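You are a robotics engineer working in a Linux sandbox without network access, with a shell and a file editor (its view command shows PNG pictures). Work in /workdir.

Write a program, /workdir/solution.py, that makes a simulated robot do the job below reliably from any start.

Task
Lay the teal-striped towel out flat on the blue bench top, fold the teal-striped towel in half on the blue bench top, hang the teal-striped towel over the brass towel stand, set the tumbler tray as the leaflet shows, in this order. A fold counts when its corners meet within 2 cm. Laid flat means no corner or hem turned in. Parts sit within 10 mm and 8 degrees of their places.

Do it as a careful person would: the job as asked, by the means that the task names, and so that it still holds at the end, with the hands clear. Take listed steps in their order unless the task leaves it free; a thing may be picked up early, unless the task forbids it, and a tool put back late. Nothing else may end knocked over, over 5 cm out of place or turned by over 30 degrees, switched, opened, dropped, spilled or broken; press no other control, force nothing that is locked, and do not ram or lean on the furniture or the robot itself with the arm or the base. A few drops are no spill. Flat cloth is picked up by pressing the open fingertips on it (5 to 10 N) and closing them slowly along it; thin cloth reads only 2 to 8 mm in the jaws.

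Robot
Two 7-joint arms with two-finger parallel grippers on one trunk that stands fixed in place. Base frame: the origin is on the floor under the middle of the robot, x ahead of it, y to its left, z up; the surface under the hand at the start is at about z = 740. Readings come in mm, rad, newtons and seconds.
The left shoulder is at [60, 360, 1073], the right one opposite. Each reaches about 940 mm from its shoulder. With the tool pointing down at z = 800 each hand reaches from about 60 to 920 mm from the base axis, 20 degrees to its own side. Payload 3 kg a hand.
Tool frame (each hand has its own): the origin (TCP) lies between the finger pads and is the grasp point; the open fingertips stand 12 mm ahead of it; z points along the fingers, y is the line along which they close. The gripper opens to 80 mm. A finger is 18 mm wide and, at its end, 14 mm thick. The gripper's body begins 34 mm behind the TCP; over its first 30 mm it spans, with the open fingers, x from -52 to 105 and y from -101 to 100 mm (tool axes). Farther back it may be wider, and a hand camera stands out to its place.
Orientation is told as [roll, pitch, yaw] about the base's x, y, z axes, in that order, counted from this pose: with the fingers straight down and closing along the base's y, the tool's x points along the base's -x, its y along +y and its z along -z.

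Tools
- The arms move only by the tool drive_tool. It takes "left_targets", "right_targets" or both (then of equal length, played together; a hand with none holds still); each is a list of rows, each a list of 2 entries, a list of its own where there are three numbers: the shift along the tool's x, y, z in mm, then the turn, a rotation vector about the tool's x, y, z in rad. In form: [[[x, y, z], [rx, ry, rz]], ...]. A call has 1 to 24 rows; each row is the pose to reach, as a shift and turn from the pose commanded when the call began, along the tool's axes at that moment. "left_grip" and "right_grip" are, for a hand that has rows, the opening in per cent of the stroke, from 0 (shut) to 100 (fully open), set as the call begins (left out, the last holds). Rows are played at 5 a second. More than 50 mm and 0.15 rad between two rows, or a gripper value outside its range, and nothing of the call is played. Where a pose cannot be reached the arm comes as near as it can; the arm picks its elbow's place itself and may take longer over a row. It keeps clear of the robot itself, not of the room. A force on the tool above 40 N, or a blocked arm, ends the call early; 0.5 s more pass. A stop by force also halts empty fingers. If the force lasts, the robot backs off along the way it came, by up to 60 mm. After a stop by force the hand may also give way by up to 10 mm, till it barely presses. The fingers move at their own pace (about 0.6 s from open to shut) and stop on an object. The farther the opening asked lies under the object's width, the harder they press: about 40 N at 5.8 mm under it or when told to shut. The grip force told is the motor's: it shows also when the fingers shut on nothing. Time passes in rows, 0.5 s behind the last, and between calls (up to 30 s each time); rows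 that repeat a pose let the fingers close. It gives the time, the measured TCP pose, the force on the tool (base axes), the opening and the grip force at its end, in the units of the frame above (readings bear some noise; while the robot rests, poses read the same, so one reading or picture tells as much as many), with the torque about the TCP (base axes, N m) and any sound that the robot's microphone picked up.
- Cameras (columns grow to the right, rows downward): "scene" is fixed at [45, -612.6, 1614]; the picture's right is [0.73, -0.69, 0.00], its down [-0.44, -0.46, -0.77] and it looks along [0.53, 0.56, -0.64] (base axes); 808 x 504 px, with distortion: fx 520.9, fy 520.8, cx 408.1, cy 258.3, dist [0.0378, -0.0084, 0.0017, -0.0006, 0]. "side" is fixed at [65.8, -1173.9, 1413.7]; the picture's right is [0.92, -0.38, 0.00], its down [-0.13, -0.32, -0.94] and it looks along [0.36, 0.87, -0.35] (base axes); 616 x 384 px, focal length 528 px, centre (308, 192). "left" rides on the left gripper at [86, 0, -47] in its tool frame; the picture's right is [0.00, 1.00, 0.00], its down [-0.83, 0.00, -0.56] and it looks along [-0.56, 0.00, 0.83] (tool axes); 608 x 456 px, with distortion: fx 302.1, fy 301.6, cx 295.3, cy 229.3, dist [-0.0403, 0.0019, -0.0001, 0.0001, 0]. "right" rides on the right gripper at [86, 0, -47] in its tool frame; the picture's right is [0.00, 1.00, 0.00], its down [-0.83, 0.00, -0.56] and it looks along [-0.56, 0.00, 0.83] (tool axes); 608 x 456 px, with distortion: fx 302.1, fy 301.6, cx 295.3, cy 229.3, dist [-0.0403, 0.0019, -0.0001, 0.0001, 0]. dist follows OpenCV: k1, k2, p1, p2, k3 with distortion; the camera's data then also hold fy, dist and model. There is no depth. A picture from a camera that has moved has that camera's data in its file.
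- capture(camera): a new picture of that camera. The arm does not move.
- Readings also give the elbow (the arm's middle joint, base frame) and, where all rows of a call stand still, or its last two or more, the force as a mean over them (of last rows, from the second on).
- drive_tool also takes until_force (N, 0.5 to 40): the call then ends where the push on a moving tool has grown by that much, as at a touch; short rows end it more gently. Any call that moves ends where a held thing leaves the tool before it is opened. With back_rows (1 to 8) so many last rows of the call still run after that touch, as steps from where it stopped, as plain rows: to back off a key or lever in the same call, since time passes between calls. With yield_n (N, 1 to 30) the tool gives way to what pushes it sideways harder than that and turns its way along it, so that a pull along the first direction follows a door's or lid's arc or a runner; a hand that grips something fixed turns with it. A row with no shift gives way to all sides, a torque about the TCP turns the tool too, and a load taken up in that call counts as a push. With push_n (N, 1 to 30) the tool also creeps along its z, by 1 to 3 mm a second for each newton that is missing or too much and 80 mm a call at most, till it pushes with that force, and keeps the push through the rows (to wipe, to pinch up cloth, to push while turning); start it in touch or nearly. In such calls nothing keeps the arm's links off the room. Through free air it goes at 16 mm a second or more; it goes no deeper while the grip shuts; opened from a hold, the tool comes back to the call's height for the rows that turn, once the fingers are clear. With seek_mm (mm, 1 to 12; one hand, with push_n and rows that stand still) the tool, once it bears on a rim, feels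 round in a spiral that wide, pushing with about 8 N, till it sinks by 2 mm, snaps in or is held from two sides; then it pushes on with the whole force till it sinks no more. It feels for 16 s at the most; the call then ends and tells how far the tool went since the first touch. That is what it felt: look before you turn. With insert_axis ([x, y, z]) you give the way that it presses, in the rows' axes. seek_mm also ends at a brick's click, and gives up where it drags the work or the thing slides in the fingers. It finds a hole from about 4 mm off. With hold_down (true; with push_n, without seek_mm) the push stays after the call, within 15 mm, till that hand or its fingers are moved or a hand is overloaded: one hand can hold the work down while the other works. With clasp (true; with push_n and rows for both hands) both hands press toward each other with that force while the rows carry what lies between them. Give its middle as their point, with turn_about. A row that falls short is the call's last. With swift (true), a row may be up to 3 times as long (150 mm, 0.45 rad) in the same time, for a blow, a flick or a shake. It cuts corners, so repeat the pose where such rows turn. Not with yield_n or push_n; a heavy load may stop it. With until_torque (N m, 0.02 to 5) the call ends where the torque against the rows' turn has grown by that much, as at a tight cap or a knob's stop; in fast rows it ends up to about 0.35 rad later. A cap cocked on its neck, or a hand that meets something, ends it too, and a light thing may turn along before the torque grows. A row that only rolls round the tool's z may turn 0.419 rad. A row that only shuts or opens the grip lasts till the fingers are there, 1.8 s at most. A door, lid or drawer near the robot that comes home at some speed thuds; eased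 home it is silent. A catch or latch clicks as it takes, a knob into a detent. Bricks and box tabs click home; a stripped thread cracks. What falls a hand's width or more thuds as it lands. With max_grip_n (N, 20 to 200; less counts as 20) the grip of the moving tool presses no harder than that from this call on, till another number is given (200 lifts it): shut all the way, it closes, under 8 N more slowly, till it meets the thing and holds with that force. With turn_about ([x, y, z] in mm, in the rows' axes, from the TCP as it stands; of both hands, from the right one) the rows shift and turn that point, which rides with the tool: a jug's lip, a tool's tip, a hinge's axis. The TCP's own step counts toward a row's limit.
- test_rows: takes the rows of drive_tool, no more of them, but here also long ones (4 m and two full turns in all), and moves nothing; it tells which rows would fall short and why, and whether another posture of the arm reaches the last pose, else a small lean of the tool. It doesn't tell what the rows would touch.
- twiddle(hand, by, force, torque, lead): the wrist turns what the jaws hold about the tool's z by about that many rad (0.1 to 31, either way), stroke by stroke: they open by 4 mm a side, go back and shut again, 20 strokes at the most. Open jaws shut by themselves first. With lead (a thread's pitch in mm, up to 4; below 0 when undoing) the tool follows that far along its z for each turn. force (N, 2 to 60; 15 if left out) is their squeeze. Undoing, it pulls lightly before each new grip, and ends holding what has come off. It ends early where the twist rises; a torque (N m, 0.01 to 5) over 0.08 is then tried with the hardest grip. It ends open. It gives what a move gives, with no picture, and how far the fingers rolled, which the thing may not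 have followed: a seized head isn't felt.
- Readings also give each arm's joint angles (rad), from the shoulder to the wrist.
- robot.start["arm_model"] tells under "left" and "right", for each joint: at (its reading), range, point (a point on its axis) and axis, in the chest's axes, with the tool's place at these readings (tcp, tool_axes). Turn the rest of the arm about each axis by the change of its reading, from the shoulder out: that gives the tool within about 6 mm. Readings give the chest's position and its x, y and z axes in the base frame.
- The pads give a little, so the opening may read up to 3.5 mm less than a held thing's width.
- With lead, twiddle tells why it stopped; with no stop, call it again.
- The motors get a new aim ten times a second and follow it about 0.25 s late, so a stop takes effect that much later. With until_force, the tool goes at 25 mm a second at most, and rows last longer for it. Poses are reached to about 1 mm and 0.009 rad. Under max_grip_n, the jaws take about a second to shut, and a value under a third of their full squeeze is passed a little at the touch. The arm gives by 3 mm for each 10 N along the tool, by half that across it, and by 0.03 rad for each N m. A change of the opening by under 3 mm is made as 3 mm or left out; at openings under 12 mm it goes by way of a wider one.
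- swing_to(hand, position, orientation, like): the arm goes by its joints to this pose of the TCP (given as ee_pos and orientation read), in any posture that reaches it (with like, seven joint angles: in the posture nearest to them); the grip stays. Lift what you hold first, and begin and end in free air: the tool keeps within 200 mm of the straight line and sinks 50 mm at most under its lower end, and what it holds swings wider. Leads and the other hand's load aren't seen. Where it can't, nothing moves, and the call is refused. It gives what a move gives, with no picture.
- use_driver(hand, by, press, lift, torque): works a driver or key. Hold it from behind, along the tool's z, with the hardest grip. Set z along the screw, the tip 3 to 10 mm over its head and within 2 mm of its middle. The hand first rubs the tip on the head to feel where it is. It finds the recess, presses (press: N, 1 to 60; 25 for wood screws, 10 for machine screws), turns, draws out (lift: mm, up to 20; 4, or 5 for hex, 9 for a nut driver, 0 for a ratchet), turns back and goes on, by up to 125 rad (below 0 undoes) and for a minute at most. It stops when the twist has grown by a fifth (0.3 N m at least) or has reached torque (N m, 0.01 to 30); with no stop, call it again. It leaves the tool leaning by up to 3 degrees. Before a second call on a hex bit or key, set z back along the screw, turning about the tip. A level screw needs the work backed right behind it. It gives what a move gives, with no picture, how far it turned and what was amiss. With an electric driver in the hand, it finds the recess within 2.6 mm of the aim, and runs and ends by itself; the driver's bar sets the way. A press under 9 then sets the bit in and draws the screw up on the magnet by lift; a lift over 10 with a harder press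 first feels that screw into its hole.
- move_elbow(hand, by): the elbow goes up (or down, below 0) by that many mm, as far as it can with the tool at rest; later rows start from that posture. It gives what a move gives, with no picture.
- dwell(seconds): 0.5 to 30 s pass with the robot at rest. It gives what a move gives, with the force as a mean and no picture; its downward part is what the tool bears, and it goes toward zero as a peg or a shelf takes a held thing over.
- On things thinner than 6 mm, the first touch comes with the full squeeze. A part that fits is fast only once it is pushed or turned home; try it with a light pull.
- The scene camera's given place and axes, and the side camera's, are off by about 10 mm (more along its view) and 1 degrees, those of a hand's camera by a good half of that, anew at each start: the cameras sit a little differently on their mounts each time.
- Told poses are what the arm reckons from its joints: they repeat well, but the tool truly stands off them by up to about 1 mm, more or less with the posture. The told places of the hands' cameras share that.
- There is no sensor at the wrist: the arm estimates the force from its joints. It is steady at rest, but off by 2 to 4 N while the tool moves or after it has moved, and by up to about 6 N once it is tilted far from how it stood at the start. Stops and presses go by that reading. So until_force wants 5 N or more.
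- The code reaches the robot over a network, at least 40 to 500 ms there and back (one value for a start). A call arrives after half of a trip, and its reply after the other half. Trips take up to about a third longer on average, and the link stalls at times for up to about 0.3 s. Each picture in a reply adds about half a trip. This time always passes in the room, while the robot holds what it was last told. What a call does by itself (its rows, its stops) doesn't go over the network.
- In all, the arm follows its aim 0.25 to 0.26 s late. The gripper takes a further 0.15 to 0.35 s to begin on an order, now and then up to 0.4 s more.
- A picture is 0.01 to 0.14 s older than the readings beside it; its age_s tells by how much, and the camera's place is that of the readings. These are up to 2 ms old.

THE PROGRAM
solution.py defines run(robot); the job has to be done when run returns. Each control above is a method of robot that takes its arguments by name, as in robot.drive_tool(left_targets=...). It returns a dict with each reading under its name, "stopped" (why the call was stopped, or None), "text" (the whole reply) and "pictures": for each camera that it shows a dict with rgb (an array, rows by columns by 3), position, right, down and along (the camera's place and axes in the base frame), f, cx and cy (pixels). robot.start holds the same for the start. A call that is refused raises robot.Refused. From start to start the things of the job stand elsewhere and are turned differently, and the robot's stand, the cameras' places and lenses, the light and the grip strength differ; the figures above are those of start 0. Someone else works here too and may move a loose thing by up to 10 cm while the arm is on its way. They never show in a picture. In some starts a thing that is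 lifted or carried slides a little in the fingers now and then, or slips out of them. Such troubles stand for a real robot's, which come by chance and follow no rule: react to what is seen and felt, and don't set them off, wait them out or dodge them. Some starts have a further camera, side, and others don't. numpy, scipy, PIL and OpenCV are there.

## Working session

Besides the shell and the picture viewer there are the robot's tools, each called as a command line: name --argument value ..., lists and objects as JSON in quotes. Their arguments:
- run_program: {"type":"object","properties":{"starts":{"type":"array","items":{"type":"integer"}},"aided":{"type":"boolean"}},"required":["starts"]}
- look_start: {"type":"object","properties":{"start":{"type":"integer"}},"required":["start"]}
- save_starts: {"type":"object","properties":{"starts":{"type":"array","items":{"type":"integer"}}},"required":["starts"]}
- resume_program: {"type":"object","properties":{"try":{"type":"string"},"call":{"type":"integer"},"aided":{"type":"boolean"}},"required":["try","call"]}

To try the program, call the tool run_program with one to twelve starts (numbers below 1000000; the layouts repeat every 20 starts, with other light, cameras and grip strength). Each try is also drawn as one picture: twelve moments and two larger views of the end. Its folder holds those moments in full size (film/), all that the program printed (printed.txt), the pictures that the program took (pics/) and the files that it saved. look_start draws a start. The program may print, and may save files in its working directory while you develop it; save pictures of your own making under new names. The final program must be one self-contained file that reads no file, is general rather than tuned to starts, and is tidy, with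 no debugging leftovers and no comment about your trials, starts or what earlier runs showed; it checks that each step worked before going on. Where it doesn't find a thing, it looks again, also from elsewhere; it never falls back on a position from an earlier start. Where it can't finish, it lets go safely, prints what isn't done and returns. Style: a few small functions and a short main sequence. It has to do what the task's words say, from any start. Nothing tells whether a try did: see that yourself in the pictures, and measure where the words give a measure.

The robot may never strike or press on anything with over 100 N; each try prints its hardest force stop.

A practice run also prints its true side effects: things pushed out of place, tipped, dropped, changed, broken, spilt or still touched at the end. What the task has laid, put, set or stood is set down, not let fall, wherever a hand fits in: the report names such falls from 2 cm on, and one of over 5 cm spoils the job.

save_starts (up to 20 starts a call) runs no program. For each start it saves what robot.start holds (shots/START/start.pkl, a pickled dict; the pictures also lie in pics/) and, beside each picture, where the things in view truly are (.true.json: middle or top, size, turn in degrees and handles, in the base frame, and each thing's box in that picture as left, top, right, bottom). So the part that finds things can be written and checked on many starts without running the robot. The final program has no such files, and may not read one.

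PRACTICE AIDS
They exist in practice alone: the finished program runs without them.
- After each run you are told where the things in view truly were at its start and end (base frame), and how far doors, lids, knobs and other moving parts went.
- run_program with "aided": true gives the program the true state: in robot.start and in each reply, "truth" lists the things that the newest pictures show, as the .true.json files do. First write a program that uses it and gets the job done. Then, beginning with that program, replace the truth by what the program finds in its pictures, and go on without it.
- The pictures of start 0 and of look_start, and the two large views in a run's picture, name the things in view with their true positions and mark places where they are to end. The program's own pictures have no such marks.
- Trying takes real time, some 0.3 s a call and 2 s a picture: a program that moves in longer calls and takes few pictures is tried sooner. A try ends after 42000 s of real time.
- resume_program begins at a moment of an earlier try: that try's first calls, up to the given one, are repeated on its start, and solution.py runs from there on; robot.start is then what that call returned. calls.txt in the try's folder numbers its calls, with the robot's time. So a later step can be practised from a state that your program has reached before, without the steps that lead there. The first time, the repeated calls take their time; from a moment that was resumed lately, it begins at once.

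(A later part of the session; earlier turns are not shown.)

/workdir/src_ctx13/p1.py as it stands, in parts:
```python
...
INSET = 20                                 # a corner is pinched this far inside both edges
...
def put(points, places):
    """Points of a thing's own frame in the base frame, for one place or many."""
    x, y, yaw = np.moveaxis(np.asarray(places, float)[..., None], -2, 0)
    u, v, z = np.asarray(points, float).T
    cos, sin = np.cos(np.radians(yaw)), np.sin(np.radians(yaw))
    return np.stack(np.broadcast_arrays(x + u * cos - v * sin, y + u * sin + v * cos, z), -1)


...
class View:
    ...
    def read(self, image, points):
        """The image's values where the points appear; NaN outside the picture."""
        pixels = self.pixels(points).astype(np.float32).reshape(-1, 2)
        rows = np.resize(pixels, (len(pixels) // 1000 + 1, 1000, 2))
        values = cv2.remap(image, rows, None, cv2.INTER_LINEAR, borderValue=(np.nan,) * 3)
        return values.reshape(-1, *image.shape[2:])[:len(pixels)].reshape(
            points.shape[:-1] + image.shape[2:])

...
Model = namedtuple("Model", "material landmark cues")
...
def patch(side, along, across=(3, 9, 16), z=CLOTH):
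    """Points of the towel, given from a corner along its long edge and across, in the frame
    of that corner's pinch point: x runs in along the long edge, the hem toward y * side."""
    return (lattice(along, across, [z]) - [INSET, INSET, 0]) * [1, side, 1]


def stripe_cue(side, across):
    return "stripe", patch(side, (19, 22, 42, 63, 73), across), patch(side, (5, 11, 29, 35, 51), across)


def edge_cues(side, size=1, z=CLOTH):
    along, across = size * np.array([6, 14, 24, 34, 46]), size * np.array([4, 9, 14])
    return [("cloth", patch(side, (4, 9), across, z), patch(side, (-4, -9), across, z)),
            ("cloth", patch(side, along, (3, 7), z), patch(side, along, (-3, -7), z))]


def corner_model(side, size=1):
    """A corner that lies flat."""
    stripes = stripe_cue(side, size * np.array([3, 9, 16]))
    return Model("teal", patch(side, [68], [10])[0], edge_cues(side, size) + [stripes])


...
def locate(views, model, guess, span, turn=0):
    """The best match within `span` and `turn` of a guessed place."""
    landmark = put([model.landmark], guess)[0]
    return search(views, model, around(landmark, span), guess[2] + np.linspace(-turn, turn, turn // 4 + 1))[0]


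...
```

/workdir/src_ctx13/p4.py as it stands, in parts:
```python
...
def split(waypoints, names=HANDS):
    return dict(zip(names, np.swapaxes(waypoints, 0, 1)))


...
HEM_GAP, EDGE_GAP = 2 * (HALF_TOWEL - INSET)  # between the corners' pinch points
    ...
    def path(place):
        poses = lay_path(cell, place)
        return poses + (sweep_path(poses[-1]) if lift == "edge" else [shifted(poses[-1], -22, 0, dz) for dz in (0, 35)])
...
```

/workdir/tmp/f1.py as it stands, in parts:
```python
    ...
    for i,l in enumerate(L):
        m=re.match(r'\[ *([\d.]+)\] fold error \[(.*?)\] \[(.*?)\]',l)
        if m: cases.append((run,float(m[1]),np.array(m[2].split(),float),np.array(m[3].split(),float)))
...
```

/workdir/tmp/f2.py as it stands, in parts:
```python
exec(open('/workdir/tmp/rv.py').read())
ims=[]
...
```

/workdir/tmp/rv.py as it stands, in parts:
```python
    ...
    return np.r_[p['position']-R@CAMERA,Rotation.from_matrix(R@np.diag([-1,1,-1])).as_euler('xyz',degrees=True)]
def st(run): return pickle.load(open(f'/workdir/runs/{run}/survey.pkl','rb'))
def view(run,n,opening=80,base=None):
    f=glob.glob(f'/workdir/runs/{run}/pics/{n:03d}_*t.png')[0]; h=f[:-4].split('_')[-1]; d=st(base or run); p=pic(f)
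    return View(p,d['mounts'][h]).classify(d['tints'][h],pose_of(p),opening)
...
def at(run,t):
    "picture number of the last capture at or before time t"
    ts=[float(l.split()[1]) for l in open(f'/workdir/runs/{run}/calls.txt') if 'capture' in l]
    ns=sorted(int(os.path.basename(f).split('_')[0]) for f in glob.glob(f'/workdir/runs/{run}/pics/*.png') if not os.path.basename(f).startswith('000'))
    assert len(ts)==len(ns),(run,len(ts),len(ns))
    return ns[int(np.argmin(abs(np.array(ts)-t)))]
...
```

View /workdir/tmp/s.png

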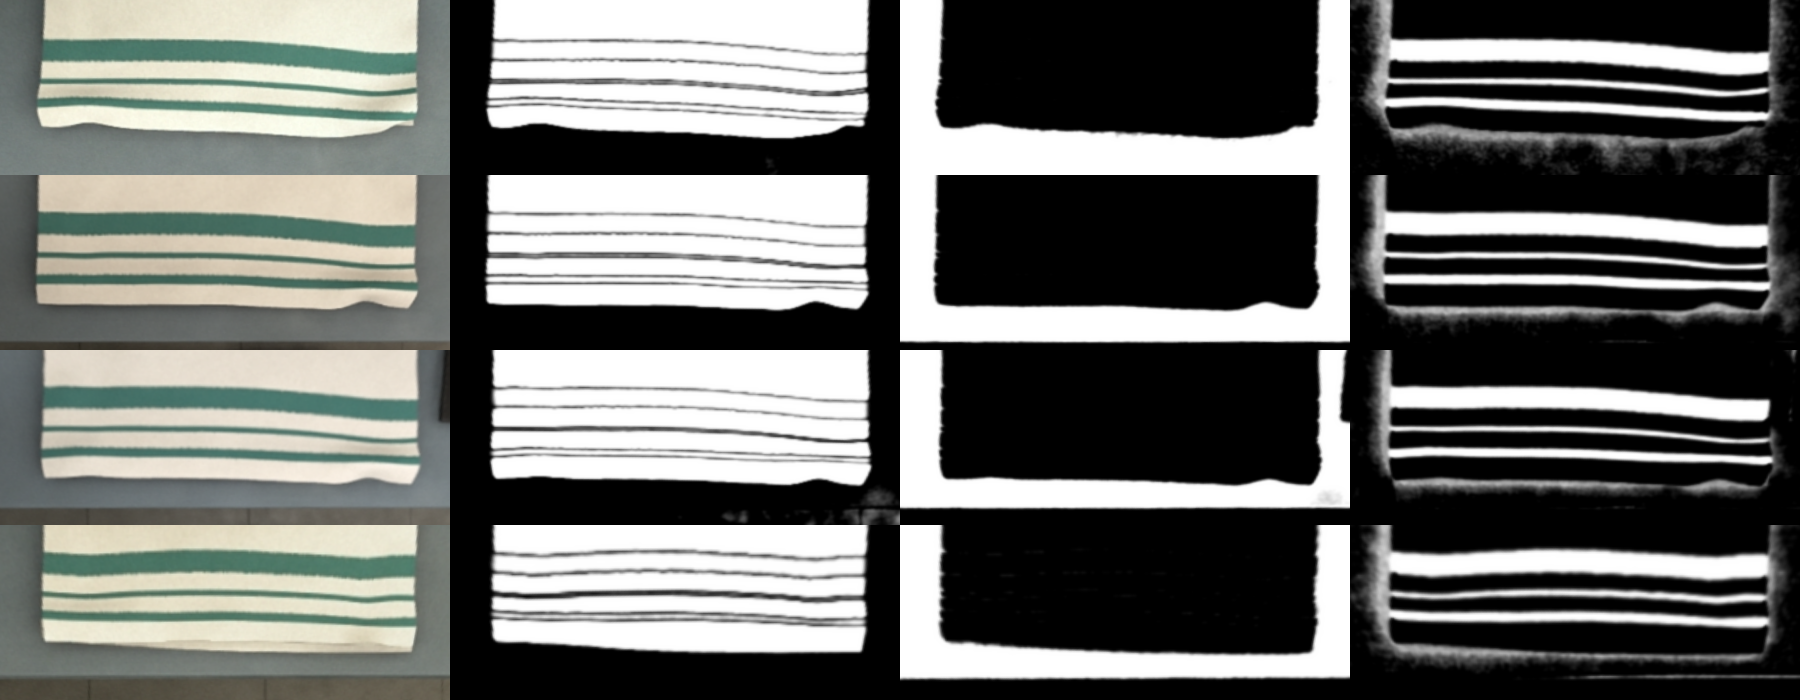

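```bash
cd /workdir && cat > tmp/f3.py <<'E'
exec(open('/workdir/tmp/rv.py').read())
from multiprocessing import Pool
cases=[]
for f in sorted(glob.glob('/workdir/runs/0[6-9]*/log.txt')+glob.glob('/workdir/runs/1*/log.txt')):
    run=f.split('/')[-2]; L=open(f).read().split('\n')
    if not os.path.exists(f[:-7]+'survey.pkl'): continue
    for i,l in enumerate(L):
        m=re.match(r'\[ *([\d.]+)\] fold error \[(.*?)\] \[(.*?)\]',l)
        if m: cases.append((run,float(m[1]),np.array(m[2].split(),float),np.array(m[3].split(),float)))
def m_mixed(side):
    e=[("cloth", patch(side, (4, 9), (4,9,14)), patch(side, (-4, -9), (4,9,14))), edge_cues(side,2.2)[1]]
    return Model("teal", patch(side, [68], [10])[0], e + [stripe_cue(side,(3,9,16))])
MS=[lambda s:corner_model(s),lambda s:corner_model(s,1.6),lambda s:corner_model(s,2.2),m_mixed]
def one(c):
    run,t,err,hem=c
    try: v=view(run,at(run,t-.05),0)
    except Exception as e: return None
    guesses = put([[INSET, HEM_GAP / 2, hem[2]], [INSET, -HEM_GAP / 2, hem[2]]], hem)
    return [[np.r_[m.place-g,m.score] for side,g in zip((-1,1),guesses) for m in [locate([v],M(side),g,120,24)]] for M in MS]
R=Pool(8).map(one,cases); cases=[c for c,r in zip(cases,R) if r]; R=np.array([r for r in R if r]); print(R.shape)
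np.set_printoptions(precision=2)
for k in range(len(MS)): print(k,'min scores',np.sort(R[:,k,:,3].ravel())[:8],'mean',R[:,k].mean(0).ravel(),'sd',R[:,k].std(0).ravel())
np.set_printoptions(precision=1)
for c,r in zip(cases,R):
    if np.ptp(r[:,:,:2],axis=0).max()>4 or r[:,:,3].min()<.6: print(c[0],c[1],[ (x[:,:3].round().ravel().tolist(),x[:,3].round(2).tolist()) for x in r])
E
python3 tmp/f3.py
```

```text
(79, 4, 2, 4)
0 min scores [0.54 0.54 0.55 0.58 0.6  0.62 0.62 0.63] mean [-4.91  0.93  0.15  0.87 -7.13 -0.45 -6.29  0.84] sd [2.87 2.48 5.24 0.08 5.15 6.35 4.74 0.13]
1 min scores [0.48 0.5  0.52 0.54 0.55 0.56 0.56 0.56] mean [-5.17  1.25  0.1   0.83 -8.12 -0.91 -4.01  0.81] sd [2.9  2.66 2.87 0.1  5.7  4.38 4.75 0.14]
2 min scores [0.51 0.51 0.55 0.55 0.55 0.55 0.56 0.56] mean [-4.4   1.68 -0.92  0.84 -8.07 -2.52 -1.15  0.83] sd [2.71 2.42 1.37 0.1  5.43 4.31 3.39 0.15]
3 min scores [0.49 0.52 0.58 0.58 0.59 0.61 0.62 0.62] mean [-4.69  0.81 -0.66  0.87 -7.53 -0.97 -3.15  0.84] sd [2.79 3.24 2.41 0.09 5.21 4.08 4.52 0.12]
061_start500 194.4 [([-6.0, -1.0, 1.0, 1.0, -5.0, -6.0], [0.9, 0.63]), ([-6.0, -0.0, 2.0, 1.0, -6.0, 0.0], [0.87, 0.57]), ([-5.0, 1.0, 1.0, -0.0, -7.0, 2.0], [0.86, 0.59]), ([-5.0, -1.0, 1.0, 1.0, -5.0, -1.0], [0.91, 0.61])]
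061_start509 617.1 [([-2.0, -0.0, -14.0, 5.0, -5.0, -1.0], [0.72, 0.64]), ([-1.0, -1.0, -3.0, 11.0, -3.0, -3.0], [0.68, 0.54]), ([-1.0, -0.0, -1.0, 10.0, -1.0, -2.0], [0.69, 0.55]), ([-1.0, -1.0, -1.0, 4.0, -5.0, 1.0], [0.72, 0.64])]
061_start517 197.6 [([-5.0, -5.0, 5.0, -7.0, -4.0, -9.0], [0.77, 0.69]), ([-8.0, -6.0, 8.0, -9.0, -7.0, -3.0], [0.83, 0.62]), ([-6.0, -3.0, 1.0, -9.0, -6.0, -2.0], [0.87, 0.63]), ([-9.0, -7.0, 6.0, -7.0, -4.0, -7.0], [0.84, 0.68])]
081_start708 423.1 [([2.0, -3.0, 7.0, -2.0, -1.0, -3.0], [0.71, 0.62]), ([0.0, -3.0, 6.0, -3.0, -2.0, -1.0], [0.67, 0.52]), ([0.0, -1.0, 0.0, -3.0, -2.0, -1.0], [0.71, 0.51]), ([1.0, -3.0, 2.0, -3.0, -1.0, -2.0], [0.72, 0.63])]
081_start709 182.1 [([-3.0, -1.0, 0.0, -6.0, -7.0, -5.0], [0.93, 0.72]), ([-4.0, -2.0, 4.0, -8.0, -8.0, 1.0], [0.95, 0.61]), ([-3.0, 0.0, -0.0, -8.0, -10.0, 2.0], [0.93, 0.6]), ([-5.0, -1.0, 2.0, -8.0, -7.0, 0.0], [0.93, 0.7])]
088_start718 183.9 [([-5.0, 2.0, -20.0, -8.0, 1.0, -6.0], [0.54, 0.94]), ([1.0, 4.0, -1.0, -9.0, 2.0, -4.0], [0.5, 0.94]), ([-1.0, 2.0, 0.0, -8.0, -1.0, -1.0], [0.51, 0.96]), ([2.0, -17.0, 15.0, -8.0, 1.0, -2.0], [0.49, 0.96])]
088_start721 252.5 [([-4.0, 7.0, -27.0, -6.0, 5.0, -10.0], [0.66, 0.58]), ([-1.0, 9.0, -14.0, -7.0, 3.0, -6.0], [0.56, 0.56]), ([0.0, -3.0, 4.0, -9.0, 2.0, -4.0], [0.55, 0.56]), ([-0.0, 2.0, -1.0, -8.0, 5.0, -6.0], [0.52, 0.59])]
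088_start729 177.6 [([-2.0, 1.0, 1.0, -5.0, -5.0, -6.0], [0.79, 0.6]), ([-2.0, 3.0, -2.0, -6.0, -6.0, 1.0], [0.73, 0.55]), ([-2.0, 1.0, -1.0, -6.0, -8.0, 1.0], [0.73, 0.55]), ([-2.0, 2.0, -2.0, -6.0, -5.0, -1.0], [0.78, 0.58])]
096_start1001 736.9 [([-9.0, 1.0, 1.0, -8.0, 16.0, -24.0], [0.93, 0.55]), ([-9.0, 0.0, 1.0, -12.0, 21.0, -29.0], [0.92, 0.57]), ([-8.0, 1.0, -1.0, -15.0, 20.0, -20.0], [0.95, 0.62]), ([-8.0, 1.0, -2.0, -11.0, 20.0, -29.0], [0.96, 0.62])]
105_start1101 169.3 [([-6.0, -1.0, 2.0, -7.0, -6.0, -1.0], [0.93, 0.65]), ([-6.0, -1.0, 3.0, -7.0, -6.0, 1.0], [0.9, 0.6]), ([-5.0, -1.0, 0.0, -7.0, -9.0, 2.0], [0.91, 0.6]), ([-6.0, -1.0, -0.0, -7.0, -6.0, -1.0], [0.93, 0.66])]
105_start1112 155.6 [([-7.0, 3.0, 2.0, -7.0, -3.0, -6.0], [0.95, 0.63]), ([-8.0, 4.0, -1.0, -7.0, -4.0, -0.0], [0.94, 0.56]), ([-6.0, 4.0, -1.0, -7.0, -5.0, 0.0], [0.94, 0.55]), ([-6.0, 3.0, -1.0, -7.0, -3.0, -2.0], [0.94, 0.62])]
105_start1119 170.2 [([-8.0, 2.0, -1.0, -7.0, 48.0, -19.0], [0.82, 0.54]), ([-7.0, 3.0, -3.0, -9.0, 19.0, -27.0], [0.76, 0.48]), ([-7.0, 3.0, -2.0, -10.0, 17.0, -16.0], [0.75, 0.56]), ([-7.0, 2.0, -2.0, -6.0, 18.0, -28.0], [0.81, 0.58])]
```

```bash
cd /workdir && python3 - <<'E'
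s=open('tmp/f3.py').read()
s=s.replace("MS=[lambda s:corner_model(s),lambda s:corner_model(s,1.6),lambda s:corner_model(s,2.2),m_mixed]","""def m_wide(side):
    e=[("cloth", patch(side, (4, 9), (4,14,30,50,70)), patch(side, (-4, -9), (4,14,30,50,70))), edge_cues(side,2.2)[1]]
    return Model("teal", patch(side, [68], [10])[0], e + [stripe_cue(side,(4,14,30,50,70))])
MS=[(lambda s:corner_model(s),24),(lambda s:corner_model(s),0),(lambda s:corner_model(s,3.5),24),(lambda s:corner_model(s,4.5),24),(m_wide,24)]""")
s=s.replace("locate([v],M(side),g,120,24)]] for M in MS","locate([v],M(side),g,120,T)]] for M,T in MS")
open('tmp/f3.py','w').write(s)
E
python3 tmp/f3.py
```

```text
(79, 5, 2, 4)
0 min scores [0.54 0.54 0.55 0.58 0.6  0.62 0.62 0.63] mean [-4.91  0.93  0.15  0.87 -7.13 -0.45 -6.29  0.84] sd [2.87 2.48 5.24 0.08 5.15 6.35 4.74 0.13]
1 min scores [0.35 0.37 0.48 0.5  0.54 0.57 0.59 0.6 ] mean [-4.99  0.98  0.    0.86 -7.91 -0.4   0.    0.79] sd [3.04 2.48 0.   0.09 5.18 9.75 0.   0.13]
2 min scores [0.5  0.57 0.59 0.59 0.59 0.61 0.61 0.61] mean [-4.18  0.02  0.28  0.84 -8.01 -2.07 -1.53  0.84] sd [2.82 2.36 1.14 0.09 5.49 2.2  1.38 0.14]
3 min scores [0.42 0.58 0.61 0.62 0.63 0.63 0.65 0.65] mean [-4.05 -0.58  0.63  0.85 -7.93 -1.24 -1.89  0.84] sd [2.89 2.4  0.97 0.08 5.39 2.9  1.31 0.12]
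4 min scores [0.56 0.59 0.59 0.6  0.6  0.61 0.61 0.61] mean [-4.11  0.35  0.57  0.85 -7.92 -1.68 -2.09  0.84] sd [2.75 2.26 1.19 0.08 5.29 2.33 1.56 0.12]
061_start500 194.4 [([-6.0, -1.0, 1.0, 1.0, -5.0, -6.0], [0.9, 0.63]), ([-6.0, -1.0, 0.0, 0.0, -5.0, 0.0], [0.9, 0.59]), ([-5.0, -2.0, 2.0, -0.0, -8.0, 2.0], [0.84, 0.64]), ([-5.0, -4.0, 2.0, -0.0, -7.0, 1.0], [0.83, 0.67]), ([-5.0, -1.0, 3.0, 0.0, -5.0, 1.0], [0.85, 0.65])]
061_start509 617.1 [([-2.0, -0.0, -14.0, 5.0, -5.0, -1.0], [0.72, 0.64]), ([-1.0, -1.0, 0.0, 5.0, -5.0, 0.0], [0.72, 0.63]), ([-0.0, -5.0, 3.0, 9.0, -3.0, 1.0], [0.67, 0.59]), ([1.0, -5.0, 3.0, 9.0, -3.0, -0.0], [0.68, 0.58]), ([1.0, -3.0, 3.0, 8.0, -2.0, -4.0], [0.68, 0.59])]
061_start512 369.5 [([-5.0, -1.0, 4.0, 5.0, 1.0, -16.0], [0.93, 0.7]), ([-6.0, -1.0, 0.0, 2.0, -2.0, 0.0], [0.9, 0.63]), ([-4.0, -1.0, 2.0, 1.0, -4.0, 1.0], [0.89, 0.8]), ([-4.0, -1.0, 2.0, 1.0, -3.0, 1.0], [0.89, 0.82]), ([-5.0, -1.0, 2.0, 0.0, -3.0, 0.0], [0.9, 0.8])]
068_start610 133.6 [([-15.0, 2.0, 4.0, -5.0, 0.0, -5.0], [0.94, 0.92]), ([-16.0, 2.0, 0.0, -4.0, 0.0, 0.0], [0.91, 0.87]), ([-14.0, 0.0, 3.0, -5.0, -2.0, -1.0], [0.84, 0.89]), ([-13.0, -3.0, 3.0, -5.0, -1.0, -1.0], [0.8, 0.89]), ([-13.0, 1.0, 3.0, -5.0, 0.0, -2.0], [0.84, 0.88])]
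068_start613 153.4 [([-2.0, -4.0, 5.0, 0.0, -6.0, -6.0], [0.91, 0.74]), ([-4.0, -4.0, 0.0, -1.0, -6.0, 0.0], [0.89, 0.7]), ([-2.0, -4.0, 1.0, -3.0, -2.0, -2.0], [0.93, 0.69]), ([-2.0, -4.0, 1.0, -2.0, -7.0, -0.0], [0.94, 0.73]), ([-2.0, -4.0, 1.0, -2.0, -6.0, -1.0], [0.93, 0.72])]
081_start703 195.2 [([-5.0, 1.0, -3.0, -9.0, 1.0, -11.0], [0.88, 0.93]), ([-5.0, 0.0, 0.0, -10.0, -1.0, 0.0], [0.87, 0.79]), ([-4.0, 0.0, -0.0, -10.0, -1.0, -2.0], [0.77, 0.95]), ([-4.0, -3.0, 1.0, -10.0, 0.0, -3.0], [0.81, 0.94]), ([-4.0, -2.0, 1.0, -10.0, 0.0, -3.0], [0.8, 0.92])]
081_start708 423.1 [([2.0, -3.0, 7.0, -2.0, -1.0, -3.0], [0.71, 0.62]), ([-0.0, -2.0, 0.0, -3.0, -1.0, 0.0], [0.7, 0.62]), ([-0.0, -1.0, 0.0, -1.0, -1.0, -2.0], [0.7, 0.5]), ([0.0, -2.0, 0.0, -4.0, 12.0, -6.0], [0.71, 0.42]), ([0.0, -2.0, 0.0, -3.0, -1.0, -3.0], [0.71, 0.56])]
088_start718 183.9 [([-5.0, 2.0, -20.0, -8.0, 1.0, -6.0], [0.54, 0.94]), ([2.0, 4.0, 0.0, -8.0, 1.0, 0.0], [0.48, 0.92]), ([1.0, 2.0, -1.0, -8.0, -1.0, -1.0], [0.61, 0.97]), ([-0.0, 1.0, 0.0, -8.0, 1.0, -2.0], [0.66, 0.97]), ([1.0, 5.0, -2.0, -8.0, 1.0, -3.0], [0.62, 0.95])]
088_start721 252.5 [([-4.0, 7.0, -27.0, -6.0, 5.0, -10.0], [0.66, 0.58]), ([0.0, 6.0, 0.0, -9.0, 5.0, 0.0], [0.5, 0.54]), ([0.0, -2.0, 1.0, -8.0, 0.0, -2.0], [0.63, 0.59]), ([0.0, 2.0, 0.0, -8.0, 0.0, -2.0], [0.68, 0.62]), ([0.0, 1.0, -0.0, -9.0, 3.0, -3.0], [0.61, 0.6])]
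088_start729 177.6 [([-2.0, 1.0, 1.0, -5.0, -5.0, -6.0], [0.79, 0.6]), ([-2.0, 1.0, 0.0, -6.0, -5.0, 0.0], [0.79, 0.57]), ([0.0, 2.0, -2.0, -6.0, -5.0, -1.0], [0.73, 0.59]), ([-2.0, -2.0, 0.0, -6.0, -6.0, -0.0], [0.76, 0.63]), ([-1.0, 0.0, 0.0, -6.0, -5.0, 0.0], [0.76, 0.61])]
096_start1001 736.9 [([-9.0, 1.0, 1.0, -8.0, 16.0, -24.0], [0.93, 0.55]), ([-9.0, 1.0, 0.0, -13.0, 26.0, 0.0], [0.93, 0.37]), ([-8.0, -1.0, 0.0, -15.0, 1.0, -4.0], [0.95, 0.67]), ([-7.0, -1.0, 0.0, -15.0, 4.0, -4.0], [0.95, 0.78]), ([-7.0, 0.0, -0.0, -15.0, 0.0, -4.0], [0.94, 0.59])]
096_start1007 225.1 [([-4.0, 5.0, 0.0, -6.0, 5.0, -18.0], [0.92, 0.84]), ([-4.0, 5.0, 0.0, -10.0, 3.0, 0.0], [0.92, 0.72]), ([-4.0, 6.0, -3.0, -10.0, 3.0, -6.0], [0.87, 0.67]), ([-5.0, 4.0, -1.0, -10.0, 1.0, -4.0], [0.87, 0.65]), ([-5.0, 5.0, -2.0, -10.0, 1.0, -6.0], [0.88, 0.68])]
096_start1011 500.8 [([-8.0, 7.0, -2.0, -17.0, 2.0, -14.0], [0.9, 0.83]), ([-8.0, 6.0, 0.0, -19.0, 3.0, 0.0], [0.9, 0.66]), ([-8.0, 7.0, -3.0, -19.0, -2.0, -3.0], [0.9, 0.91]), ([-7.0, 6.0, -2.0, -19.0, 1.0, -3.0], [0.88, 0.91]), ([-7.0, 6.0, -2.0, -19.0, 2.0, -5.0], [0.88, 0.87])]
105_start1103 208.0 [([-6.0, 5.0, -3.0, -8.0, 2.0, -9.0], [0.92, 0.9]), ([-5.0, 4.0, 0.0, -10.0, 2.0, 0.0], [0.93, 0.76]), ([-4.0, 0.0, 0.0, -10.0, -1.0, -4.0], [0.87, 0.94]), ([-4.0, -0.0, 1.0, -10.0, 0.0, -3.0], [0.87, 0.92]), ([-4.0, 2.0, 1.0, -9.0, 2.0, -4.0], [0.87, 0.89])]
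105_start1109 514.9 [([0.0, 6.0, 1.0, -7.0, 2.0, -9.0], [0.82, 0.92]), ([-0.0, 6.0, 0.0, -8.0, 1.0, 0.0], [0.82, 0.85]), ([-1.0, 7.0, -2.0, -8.0, -2.0, -2.0], [0.78, 0.91]), ([-0.0, 4.0, -1.0, -8.0, -1.0, -2.0], [0.8, 0.91]), ([0.0, 6.0, -2.0, -8.0, 1.0, -3.0], [0.8, 0.9])]
105_start1111 164.6 [([-3.0, 2.0, 2.0, -10.0, 3.0, -8.0], [0.8, 0.95]), ([-3.0, 3.0, 0.0, -10.0, 2.0, 0.0], [0.8, 0.89]), ([-3.0, -1.0, 1.0, -11.0, 2.0, -2.0], [0.85, 0.98]), ([-3.0, -2.0, 1.0, -11.0, 2.0, -2.0], [0.88, 0.97]), ([-3.0, 1.0, 1.0, -10.0, 2.0, -2.0], [0.86, 0.95])]
105_start1112 155.6 [([-7.0, 3.0, 2.0, -7.0, -3.0, -6.0], [0.95, 0.63]), ([-8.0, 3.0, 0.0, -7.0, -3.0, 0.0], [0.94, 0.6]), ([-7.0, 3.0, 1.0, -8.0, -5.0, 1.0], [0.96, 0.57]), ([-7.0, 4.0, 0.0, -8.0, -4.0, 0.0], [0.96, 0.61]), ([-6.0, 3.0, -0.0, -8.0, -3.0, 1.0], [0.94, 0.61])]
105_start1119 170.2 [([-8.0, 2.0, -1.0, -7.0, 48.0, -19.0], [0.82, 0.54]), ([-8.0, 2.0, 0.0, -8.0, 78.0, 0.0], [0.82, 0.35]), ([-7.0, 2.0, -1.0, -11.0, -2.0, -2.0], [0.72, 0.61]), ([-7.0, 1.0, -0.0, -10.0, -3.0, -2.0], [0.76, 0.66]), ([-7.0, 1.0, 0.0, -10.0, -4.0, -0.0], [0.77, 0.6])]
105_start1119 692.1 [([-3.0, 0.0, 2.0, -9.0, 1.0, -7.0], [0.72, 0.86]), ([-3.0, 1.0, 0.0, -10.0, 0.0, 0.0], [0.71, 0.79]), ([-3.0, -2.0, 1.0, -11.0, -2.0, -1.0], [0.71, 0.89]), ([-3.0, -2.0, 1.0, -10.0, 3.0, -3.0], [0.75, 0.83]), ([-3.0, -0.0, 1.0, -10.0, 1.0, -3.0], [0.74, 0.86])]
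```

```bash
cd /workdir && cat > tmp/m1.py <<'E'
import glob,re,numpy as np
offs=[]
for f in sorted(glob.glob('runs/0[5-9]*/log.txt')+glob.glob('runs/1*/log.txt')):
    L=open(f).read().split('\n'); after=False
    for i,l in enumerate(L):
        if 'lay_mat' in l and l.startswith('['): after=True
        m=re.match(r' +locate mat \[(.*?)\] 24 -> \[(.*?)\] ([\d.]+)',l)
        if m and float(m[3])>.45:
            a,b=(np.array(x.split(),float) for x in (m[1],m[2])); off=np.hypot(*(a-b)[:2])
            if after: offs.append(off)
            if off>4:
                ev=[]
                for k in L[i+1:i+60]:
                    if 'search tray' in k: break
                    ev+=re.findall(r'limit at (\d+) N',k)+re.findall(r'touch [\d.]+ (\[.*?\])',k)+re.findall(r'slide right.*R (\[.*?\])',k)
                print(f.split('/')[1],'first' if after else '     ',(b-a)[:2].round(1),'%.1f'%off,m[3],ev)
            after=False
offs=np.array(offs); print(len(offs),np.percentile(offs,[50,75,90,95,99]).round(1))
E
python3 tmp/m1.py
```

```text
054_start304 first [ 0.7 -4.8] 4.9 0.70 ['[ 435. -230.  864.   -0.   -0.   65.]']
054_start305 first [ 3.7 -7.7] 8.5 0.61 ['[ 353. -332.  865.   -0.   15.   -0.]']
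054_start305       [ 5.1 -6.5] 8.3 0.61 ['40', '40', '40']
054_start305       [ 0.4 -6.1] 6.1 0.57 ['40', '40', '40']
054_start305       [ 6.2 -3.1] 6.9 0.71 ['40', '40', '40']
054_start310 first [ 2.1 -3.7] 4.3 0.81 []
054_start315 first [ 4.4 -4. ] 5.9 0.75 ['[ 414. -232.  863.    0.    0.   65.]']
060_start405 first [ 2.1 -3.8] 4.3 0.65 ['[ 353. -331.  862.    0.   15.    0.]']
060_start405       [ 3.4 -2.6] 4.3 0.66 ['[ 352. -330.  864.   -0.   15.    0.]']
060_start406 first [ 1.3 -4.3] 4.5 0.79 []
060_start407 first [ 2.4 -4.5] 5.1 0.71 ['[ 397. -428.  864.    0.    0.   40.]']
060_start407 first [-3.2 -2.5] 4.1 0.67 []
060_start419 first [ 0.8 -4.6] 4.7 0.74 ['[ 368. -395.  863.    0.   15.    0.]']
060_start419       [ 0.7 -5.1] 5.1 0.74 ['[ 368. -394.  862.    0.   15.   -0.]']
061_start500 first [3.9 5.5] 6.7 0.68 ['[ 410. -264.  866.   -0.    0.   -0.]']
061_start502 first [ 3.  -5.5] 6.3 0.64 ['[ 445. -380.  864.   -0.    0.   40.]']
061_start504 first [-2.3 -5.3] 5.8 0.73 ['[ 436. -229.  866.   -0.   -0.   65.]']
061_start504       [-1.9 -5.9] 6.2 0.70 ['[ 436. -229.  866.    0.   -0.   65.]']
061_start504       [-0.3 -4.9] 4.9 0.70 ['[ 436. -229.  866.    0.    0.   65.]']
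061_start504       [-1.1 -4.2] 4.3 0.70 []
061_start505 first [ 3.5 -2. ] 4.0 0.65 []
061_start505 first [ 2. -6.] 6.3 0.52 ['[ 323. -254.  842.   -0.   42.   90.]']
061_start511 first [ 0.6 -4.2] 4.2 0.59 []
061_start525 first [-2.  -7.2] 7.5 0.54 ['[ 324. -253.  841.    0.   42.   90.]']
061_start525       [-1.2 -6.6] 6.7 0.52 ['[ 323. -254.  841.   -0.   42.   90.]']
061_start529 first [ 1.7 -4.1] 4.4 0.54 ['[ 320. -220.  864.    0.   15.   65.]']
061_start531 first [ 2.4 -5.5] 6.0 0.61 ['[ 319. -158.  865.    0.   15.   65.]']
061_start531       [ 2.8 -5.3] 6.0 0.62 ['[ 320. -159.  865.    0.   15.   65.]']
061_start531       [ 3.7 -4.7] 6.0 0.62 ['[ 318. -159.  864.   -0.   15.   65.]']
061_start531       [ 3.  -4.3] 5.2 0.61 []
068_start601 first [ 2.4 -4.2] 4.8 0.65 []
068_start613 first [-0.7 -5.7] 5.7 0.61 ['[ 494. -257.  865.    0.   -0.   65.]']
068_start613       [-2.3 -3.4] 4.1 0.62 []
068_start614 first [ 2.3 -4.9] 5.4 0.65 ['[ 443. -273.  864.    0.   -0.   65.]']
068_start616 first [ 0.  -5.5] 5.5 0.66 ['[ 395. -320.  864.    0.   -0.   65.]']
068_start618 first [4.1 1.1] 4.2 0.71 []
068_start619 first [ 0.6 -4.2] 4.2 0.75 []
069_start606 first [ 3.1 -3.2] 4.5 0.64 []
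071_start606       [ 13.3 -14.6] 19.7 0.98 ['[ 312. -632.  855.    0.   -0.   65.]']
071_start606       [ 4.3 -5.3] 6.8 0.97 ['40', '[ 313. -633.  856.    0.   -0.   65.]']
071_start606       [ 2.6 -3.5] 4.4 0.98 []
075_start606       [17.3 42.3] 45.7 0.90 ['[ 324. -639.  853.    0.    0.   65.]']
075_start606       [ 6.9 15.7] 17.1 0.93 ['[ 324. -639.  855.    0.    0.   65.]']
075_start606       [3.6 9.4] 10.1 0.94 ['42', '[ 324. -640.  856.   -0.    0.   65.]']
075_start606       [ 4.3 -1.2] 4.5 0.96 []
075_start606       [-42.2  27. ] 50.1 0.60 ['117', '67', '67', '67']
075_start606       [-26.9  16.4] 31.5 0.81 ['47', '79', '79', '79']
075_start606       [-25.3  14. ] 28.9 0.93 ['83', '41', '41', '41']
075_start606       [-13.4   5.7] 14.6 0.82 ['[ 322. -640.  855.   -0.   -0.   65.]']
075_start606       [-6.7  1.1] 6.8 0.77 []
075_start606       [-6.   0.9] 6.1 0.77 ['[ 324. -639.  855.   -0.    0.   40.]']
075_start606       [ 28.7 -25.2] 38.2 0.84 ['[ 322. -640.  853.    0.    0.   40.]']
075_start606       [ 7.7 -8.5] 11.5 0.72 ['[ 322. -638.  854.    0.   -0.   40.]']
075_start606       [ 3.7 -5.9] 7.0 0.73 ['[ 322. -639.  855.    1.   -0.   40.]']
076_start606       [19.  42.9] 46.9 0.72 ['40']
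076_start606       [37.9 36. ] 52.3 0.84 []
076_start606       [-42.7  26. ] 50.0 0.56 ['[ 291. -482.  845.    0.   30.   41.]']
076_start606       [-38.7  11.6] 40.4 0.85 ['54', '55', '55', '55']
076_start606       [-25.5  -0.1] 25.5 0.96 ['40', '44', '44', '44']
076_start606       [-22.8  -2.3] 22.9 0.83 ['[ 311. -633.  855.   -0.   -0.   65.]']
076_start606       [-6.9 -1.7] 7.1 0.79 ['[ 312. -632.  854.   -0.   -0.   65.]']
076_start606       [-25.4   8.2] 26.7 0.84 ['46', '43', '43', '43']
076_start606       [-25.6   9. ] 27.1 0.98 ['50', '43', '43', '43']
076_start606       [-20.4   9.8] 22.6 0.83 ['64', '55', '55', '55']
076_start606       [-22.4   9.6] 24.4 0.94 ['43', '53', '50', '50', '50']
076_start606       [-18.8   6.5] 19.9 0.82 ['55', '40', '40', '40']
076_start606       [-17.3   6.7] 18.6 0.95 ['43', '54', '54', '54']
076_start606       [-11.3   6.1] 12.8 0.80 ['46', '[ 313. -633.  854.   -1.   -0.   65.]']
076_start606       [-6.1  2.4] 6.6 0.73 []
076_start606       [-6.7  1.5] 6.9 0.72 ['[ 312. -632.  856.    0.    0.   65.]']
076_start606       [-2.6  3.3] 4.2 0.72 []
076_start606       [-32.7  14.3] 35.7 0.84 ['40', '40', '40', '40']
076_start606       [-20.3  28.3] 34.8 0.91 ['40']
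076_start606       [  5.4 -27.2] 27.7 0.93 ['[ 313. -634.  854.    0.    0.   40.]']
076_start606       [ 2.  -6.1] 6.4 0.90 ['[ 313. -633.  855.    1.    0.   40.]']
077_start606 first [-2.7  3.5] 4.4 0.74 ['[ 313. -631.  856.    0.    0.   65.]']
077_start606       [-2.3  4.3] 4.9 0.75 ['63', '[ 314. -633.  853.   -0.    0.   65.]']
077_start606       [-2.8  3.7] 4.6 0.74 ['40', '40']
078_start606 first [ 3.3 -2.5] 4.1 0.73 ['46']
078_start606       [-7.6  6.2] 9.8 0.76 ['[ 312. -631.  856.   -1.   -0.   65.]']
078_start606       [-10.2   0.7] 10.2 0.79 ['[ 312. -631.  855.   -0.    0.   65.]']
078_start606       [-3.7  2.9] 4.7 0.72 ['[ 313. -631.  855.    0.    0.   65.]']
078_start606       [-42.8  16.9] 46.0 0.82 []
078_start606       [ 42.3 -16.7] 45.5 0.82 []
078_start606       [6.  5.3] 8.0 0.74 ['[ 312. -632.  855.   -0.    0.   65.]']
078_start606       [3.  3.8] 4.8 0.73 ['[ 311. -634.  854.   -0.    0.   65.]']
078_start606       [0.8 4.5] 4.6 0.71 ['40']
078_start606       [-42.4  27.7] 50.6 0.63 ['40', '[ 293. -482.  844.    0.   30.   40.]']
078_start606       [-32.6  -1. ] 32.6 0.86 []
078_start606       [-26.1   7.5] 27.2 0.84 ['40']
078_start606       [-15.9 -41.9] 44.8 0.90 []
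078_start606       [-0.2 -4.8] 4.8 0.71 ['[ 313. -633.  853.    0.   -0.   65.]']
078_start606       [ 23.3 -42.8] 48.7 0.63 ['42', '[ 416. -712.  853.   -0.    0.   65.]']
078_start606       [ 28.6 -42.6] 51.3 0.48 ['40', '[ 419. -714.  854.   -0.   -0.   65.]']
078_start606       [ 2.8 -2.9] 4.0 0.69 []
079_start606       [8.3 8.3] 11.7 0.68 []
080_start606       [-8.7  2.8] 9.1 0.78 ['[ 313. -634.  855.   -0.    0.   65.]']
080_start606       [-1.9  4.6] 5.0 0.74 []
080_start606       [0.3 4. ] 4.0 0.67 []
080_start606       [1.5 3.8] 4.1 0.71 []
080_start606       [ 21.8 -43. ] 48.2 0.51 []
080_start606       [ 7.6 17.2] 18.8 0.70 []
080_start606       [3.3 2.6] 4.2 0.69 []
081_start700 first [ 3.4 -4.1] 5.3 0.64 ['[ 398. -171.  855.    0.    0.   40.]']
081_start704 first [-2.2 -3.9] 4.5 0.72 ['[ 434. -230.  854.   -0.   -1.   65.]']
081_start705 first [ 3.6 -1.8] 4.0 0.68 []
081_start705 first [-0.3 -4.9] 4.9 0.56 ['[ 323. -253.  833.   -0.   42.   90.]']
081_start706 first [ 1.4 -4.6] 4.8 0.72 []
081_start709 first [ 2.  -3.9] 4.4 0.77 []
081_start711 first [ 3.9 -3.6] 5.3 0.73 ['[ 306. -185.  853.    0.   -0.   65.]']
088_start715 first [12.   1.4] 12.1 0.63 ['[ 412. -233.  855.    0.    0.   65.]']
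088_start716 first [ 0.9 -4. ] 4.1 0.81 []
088_start717 first [-0.8  5.9] 6.0 0.76 ['[ 411. -198.  853.    0.   -0.   65.]']
088_start718 first [ 0.6 -4.3] 4.3 0.82 []
088_start719 first [ 3.2 -2.7] 4.2 0.97 []
088_start719 first [ 1.1 -5. ] 5.1 0.78 ['[ 367. -396.  853.   -0.   15.   -0.]']
088_start720 first [ 3.8 -3. ] 4.8 0.64 []
088_start729 first [ 2.1 -3.5] 4.1 0.72 []
088_start731 first [ 0.2 -4.2] 4.2 0.71 []
096_start1001 first [ 3.5 -2.8] 4.5 0.67 []
096_start1002 first [-2.6 -3.5] 4.4 0.64 []
096_start1003 first [-0.3 -4.3] 4.3 0.63 ['[ 552. -190.  832.   -0.   42.   90.]']
096_start1003       [-2.8 -3. ] 4.1 0.61 []
096_start1004 first [-1.7 -4.3] 4.6 0.72 []
096_start1005 first [ 2.4 -4.2] 4.8 0.62 ['[ 336. -405.  853.   -0.   15.   40.]']
096_start1005 first [ 1.9 -7.5] 7.7 0.53 ['[ 321. -256.  833.    0.   42.   91.]']
096_start1005       [-1.  -4.6] 4.7 0.52 ['[ 322. -256.  832.   -0.   42.   90.]']
096_start1006 first [-2.2 -5. ] 5.5 0.65 ['[ 348. -541.  854.   -0.   -0.   40.]']
096_start1008 first [-1.2 -4.3] 4.5 0.81 []
096_start1009 first [-2.1  4.5] 5.0 0.56 ['[ 318. -222.  853.   -0.   15.   65.]']
096_start1009       [-1.2  4.2] 4.4 0.54 []
096_start1010 first [-1.5 -6.1] 6.3 0.67 ['40', '[ 319. -472.  844.    0.   30.   65.]']
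096_start1010       [-1.5 -5.5] 5.7 0.69 ['[ 318. -472.  844.   -0.   30.   65.]']
096_start1010       [-0.1 -6.4] 6.4 0.68 ['[ 319. -472.  844.    1.   30.   65.]']
096_start1010       [ 0.5 -5.4] 5.4 0.69 []
096_start1011 first [4.3 0.3] 4.3 0.91 []
105_start1103 first [4.1 0.7] 4.2 0.94 []
105_start1105 first [ 3.5 -2.6] 4.4 0.67 []
105_start1105 first [ 2. -6.] 6.3 0.61 ['[-0. 42.]', '[ 322. -253.  832.   -0.   42.   90.]']
105_start1108 first [ 2.9 -3.5] 4.5 0.84 ['[ 0. 42.]', '[ 377. -326.  833.    1.   42.   65.]']
105_start1109 first [ 1.  -4.6] 4.7 0.76 ['[ 0. 42.]', '[ 293. -266.  833.   -0.   42.   90.]']
105_start1111 first [ 2.6 -3.8] 4.6 0.76 ['49', '[ 0. 15.]', '54', '40', '40', '40']
105_start1111       [ 3.8 -2.1] 4.3 0.91 ['40', '[ 0. 15.]', '40', '47', '47', '47']
105_start1111       [3.1 3.1] 4.4 0.64 []
105_start1112 first [ 2.8 -3.7] 4.6 0.67 ['[-0.  0.]', '[ 400. -303.  855.    0.    0.   65.]']
105_start1114 first [-1.  -4.1] 4.2 0.68 []
105_start1116 first [ 3.1 -5. ] 5.9 0.78 ['[-0.  0.]', '[ 394. -320.  854.   -0.    0.   65.]']
105_start1117 first [-3.4 -2.8] 4.4 0.60 []
189 [3.4 4.3 5.3 6.  7.8]
```

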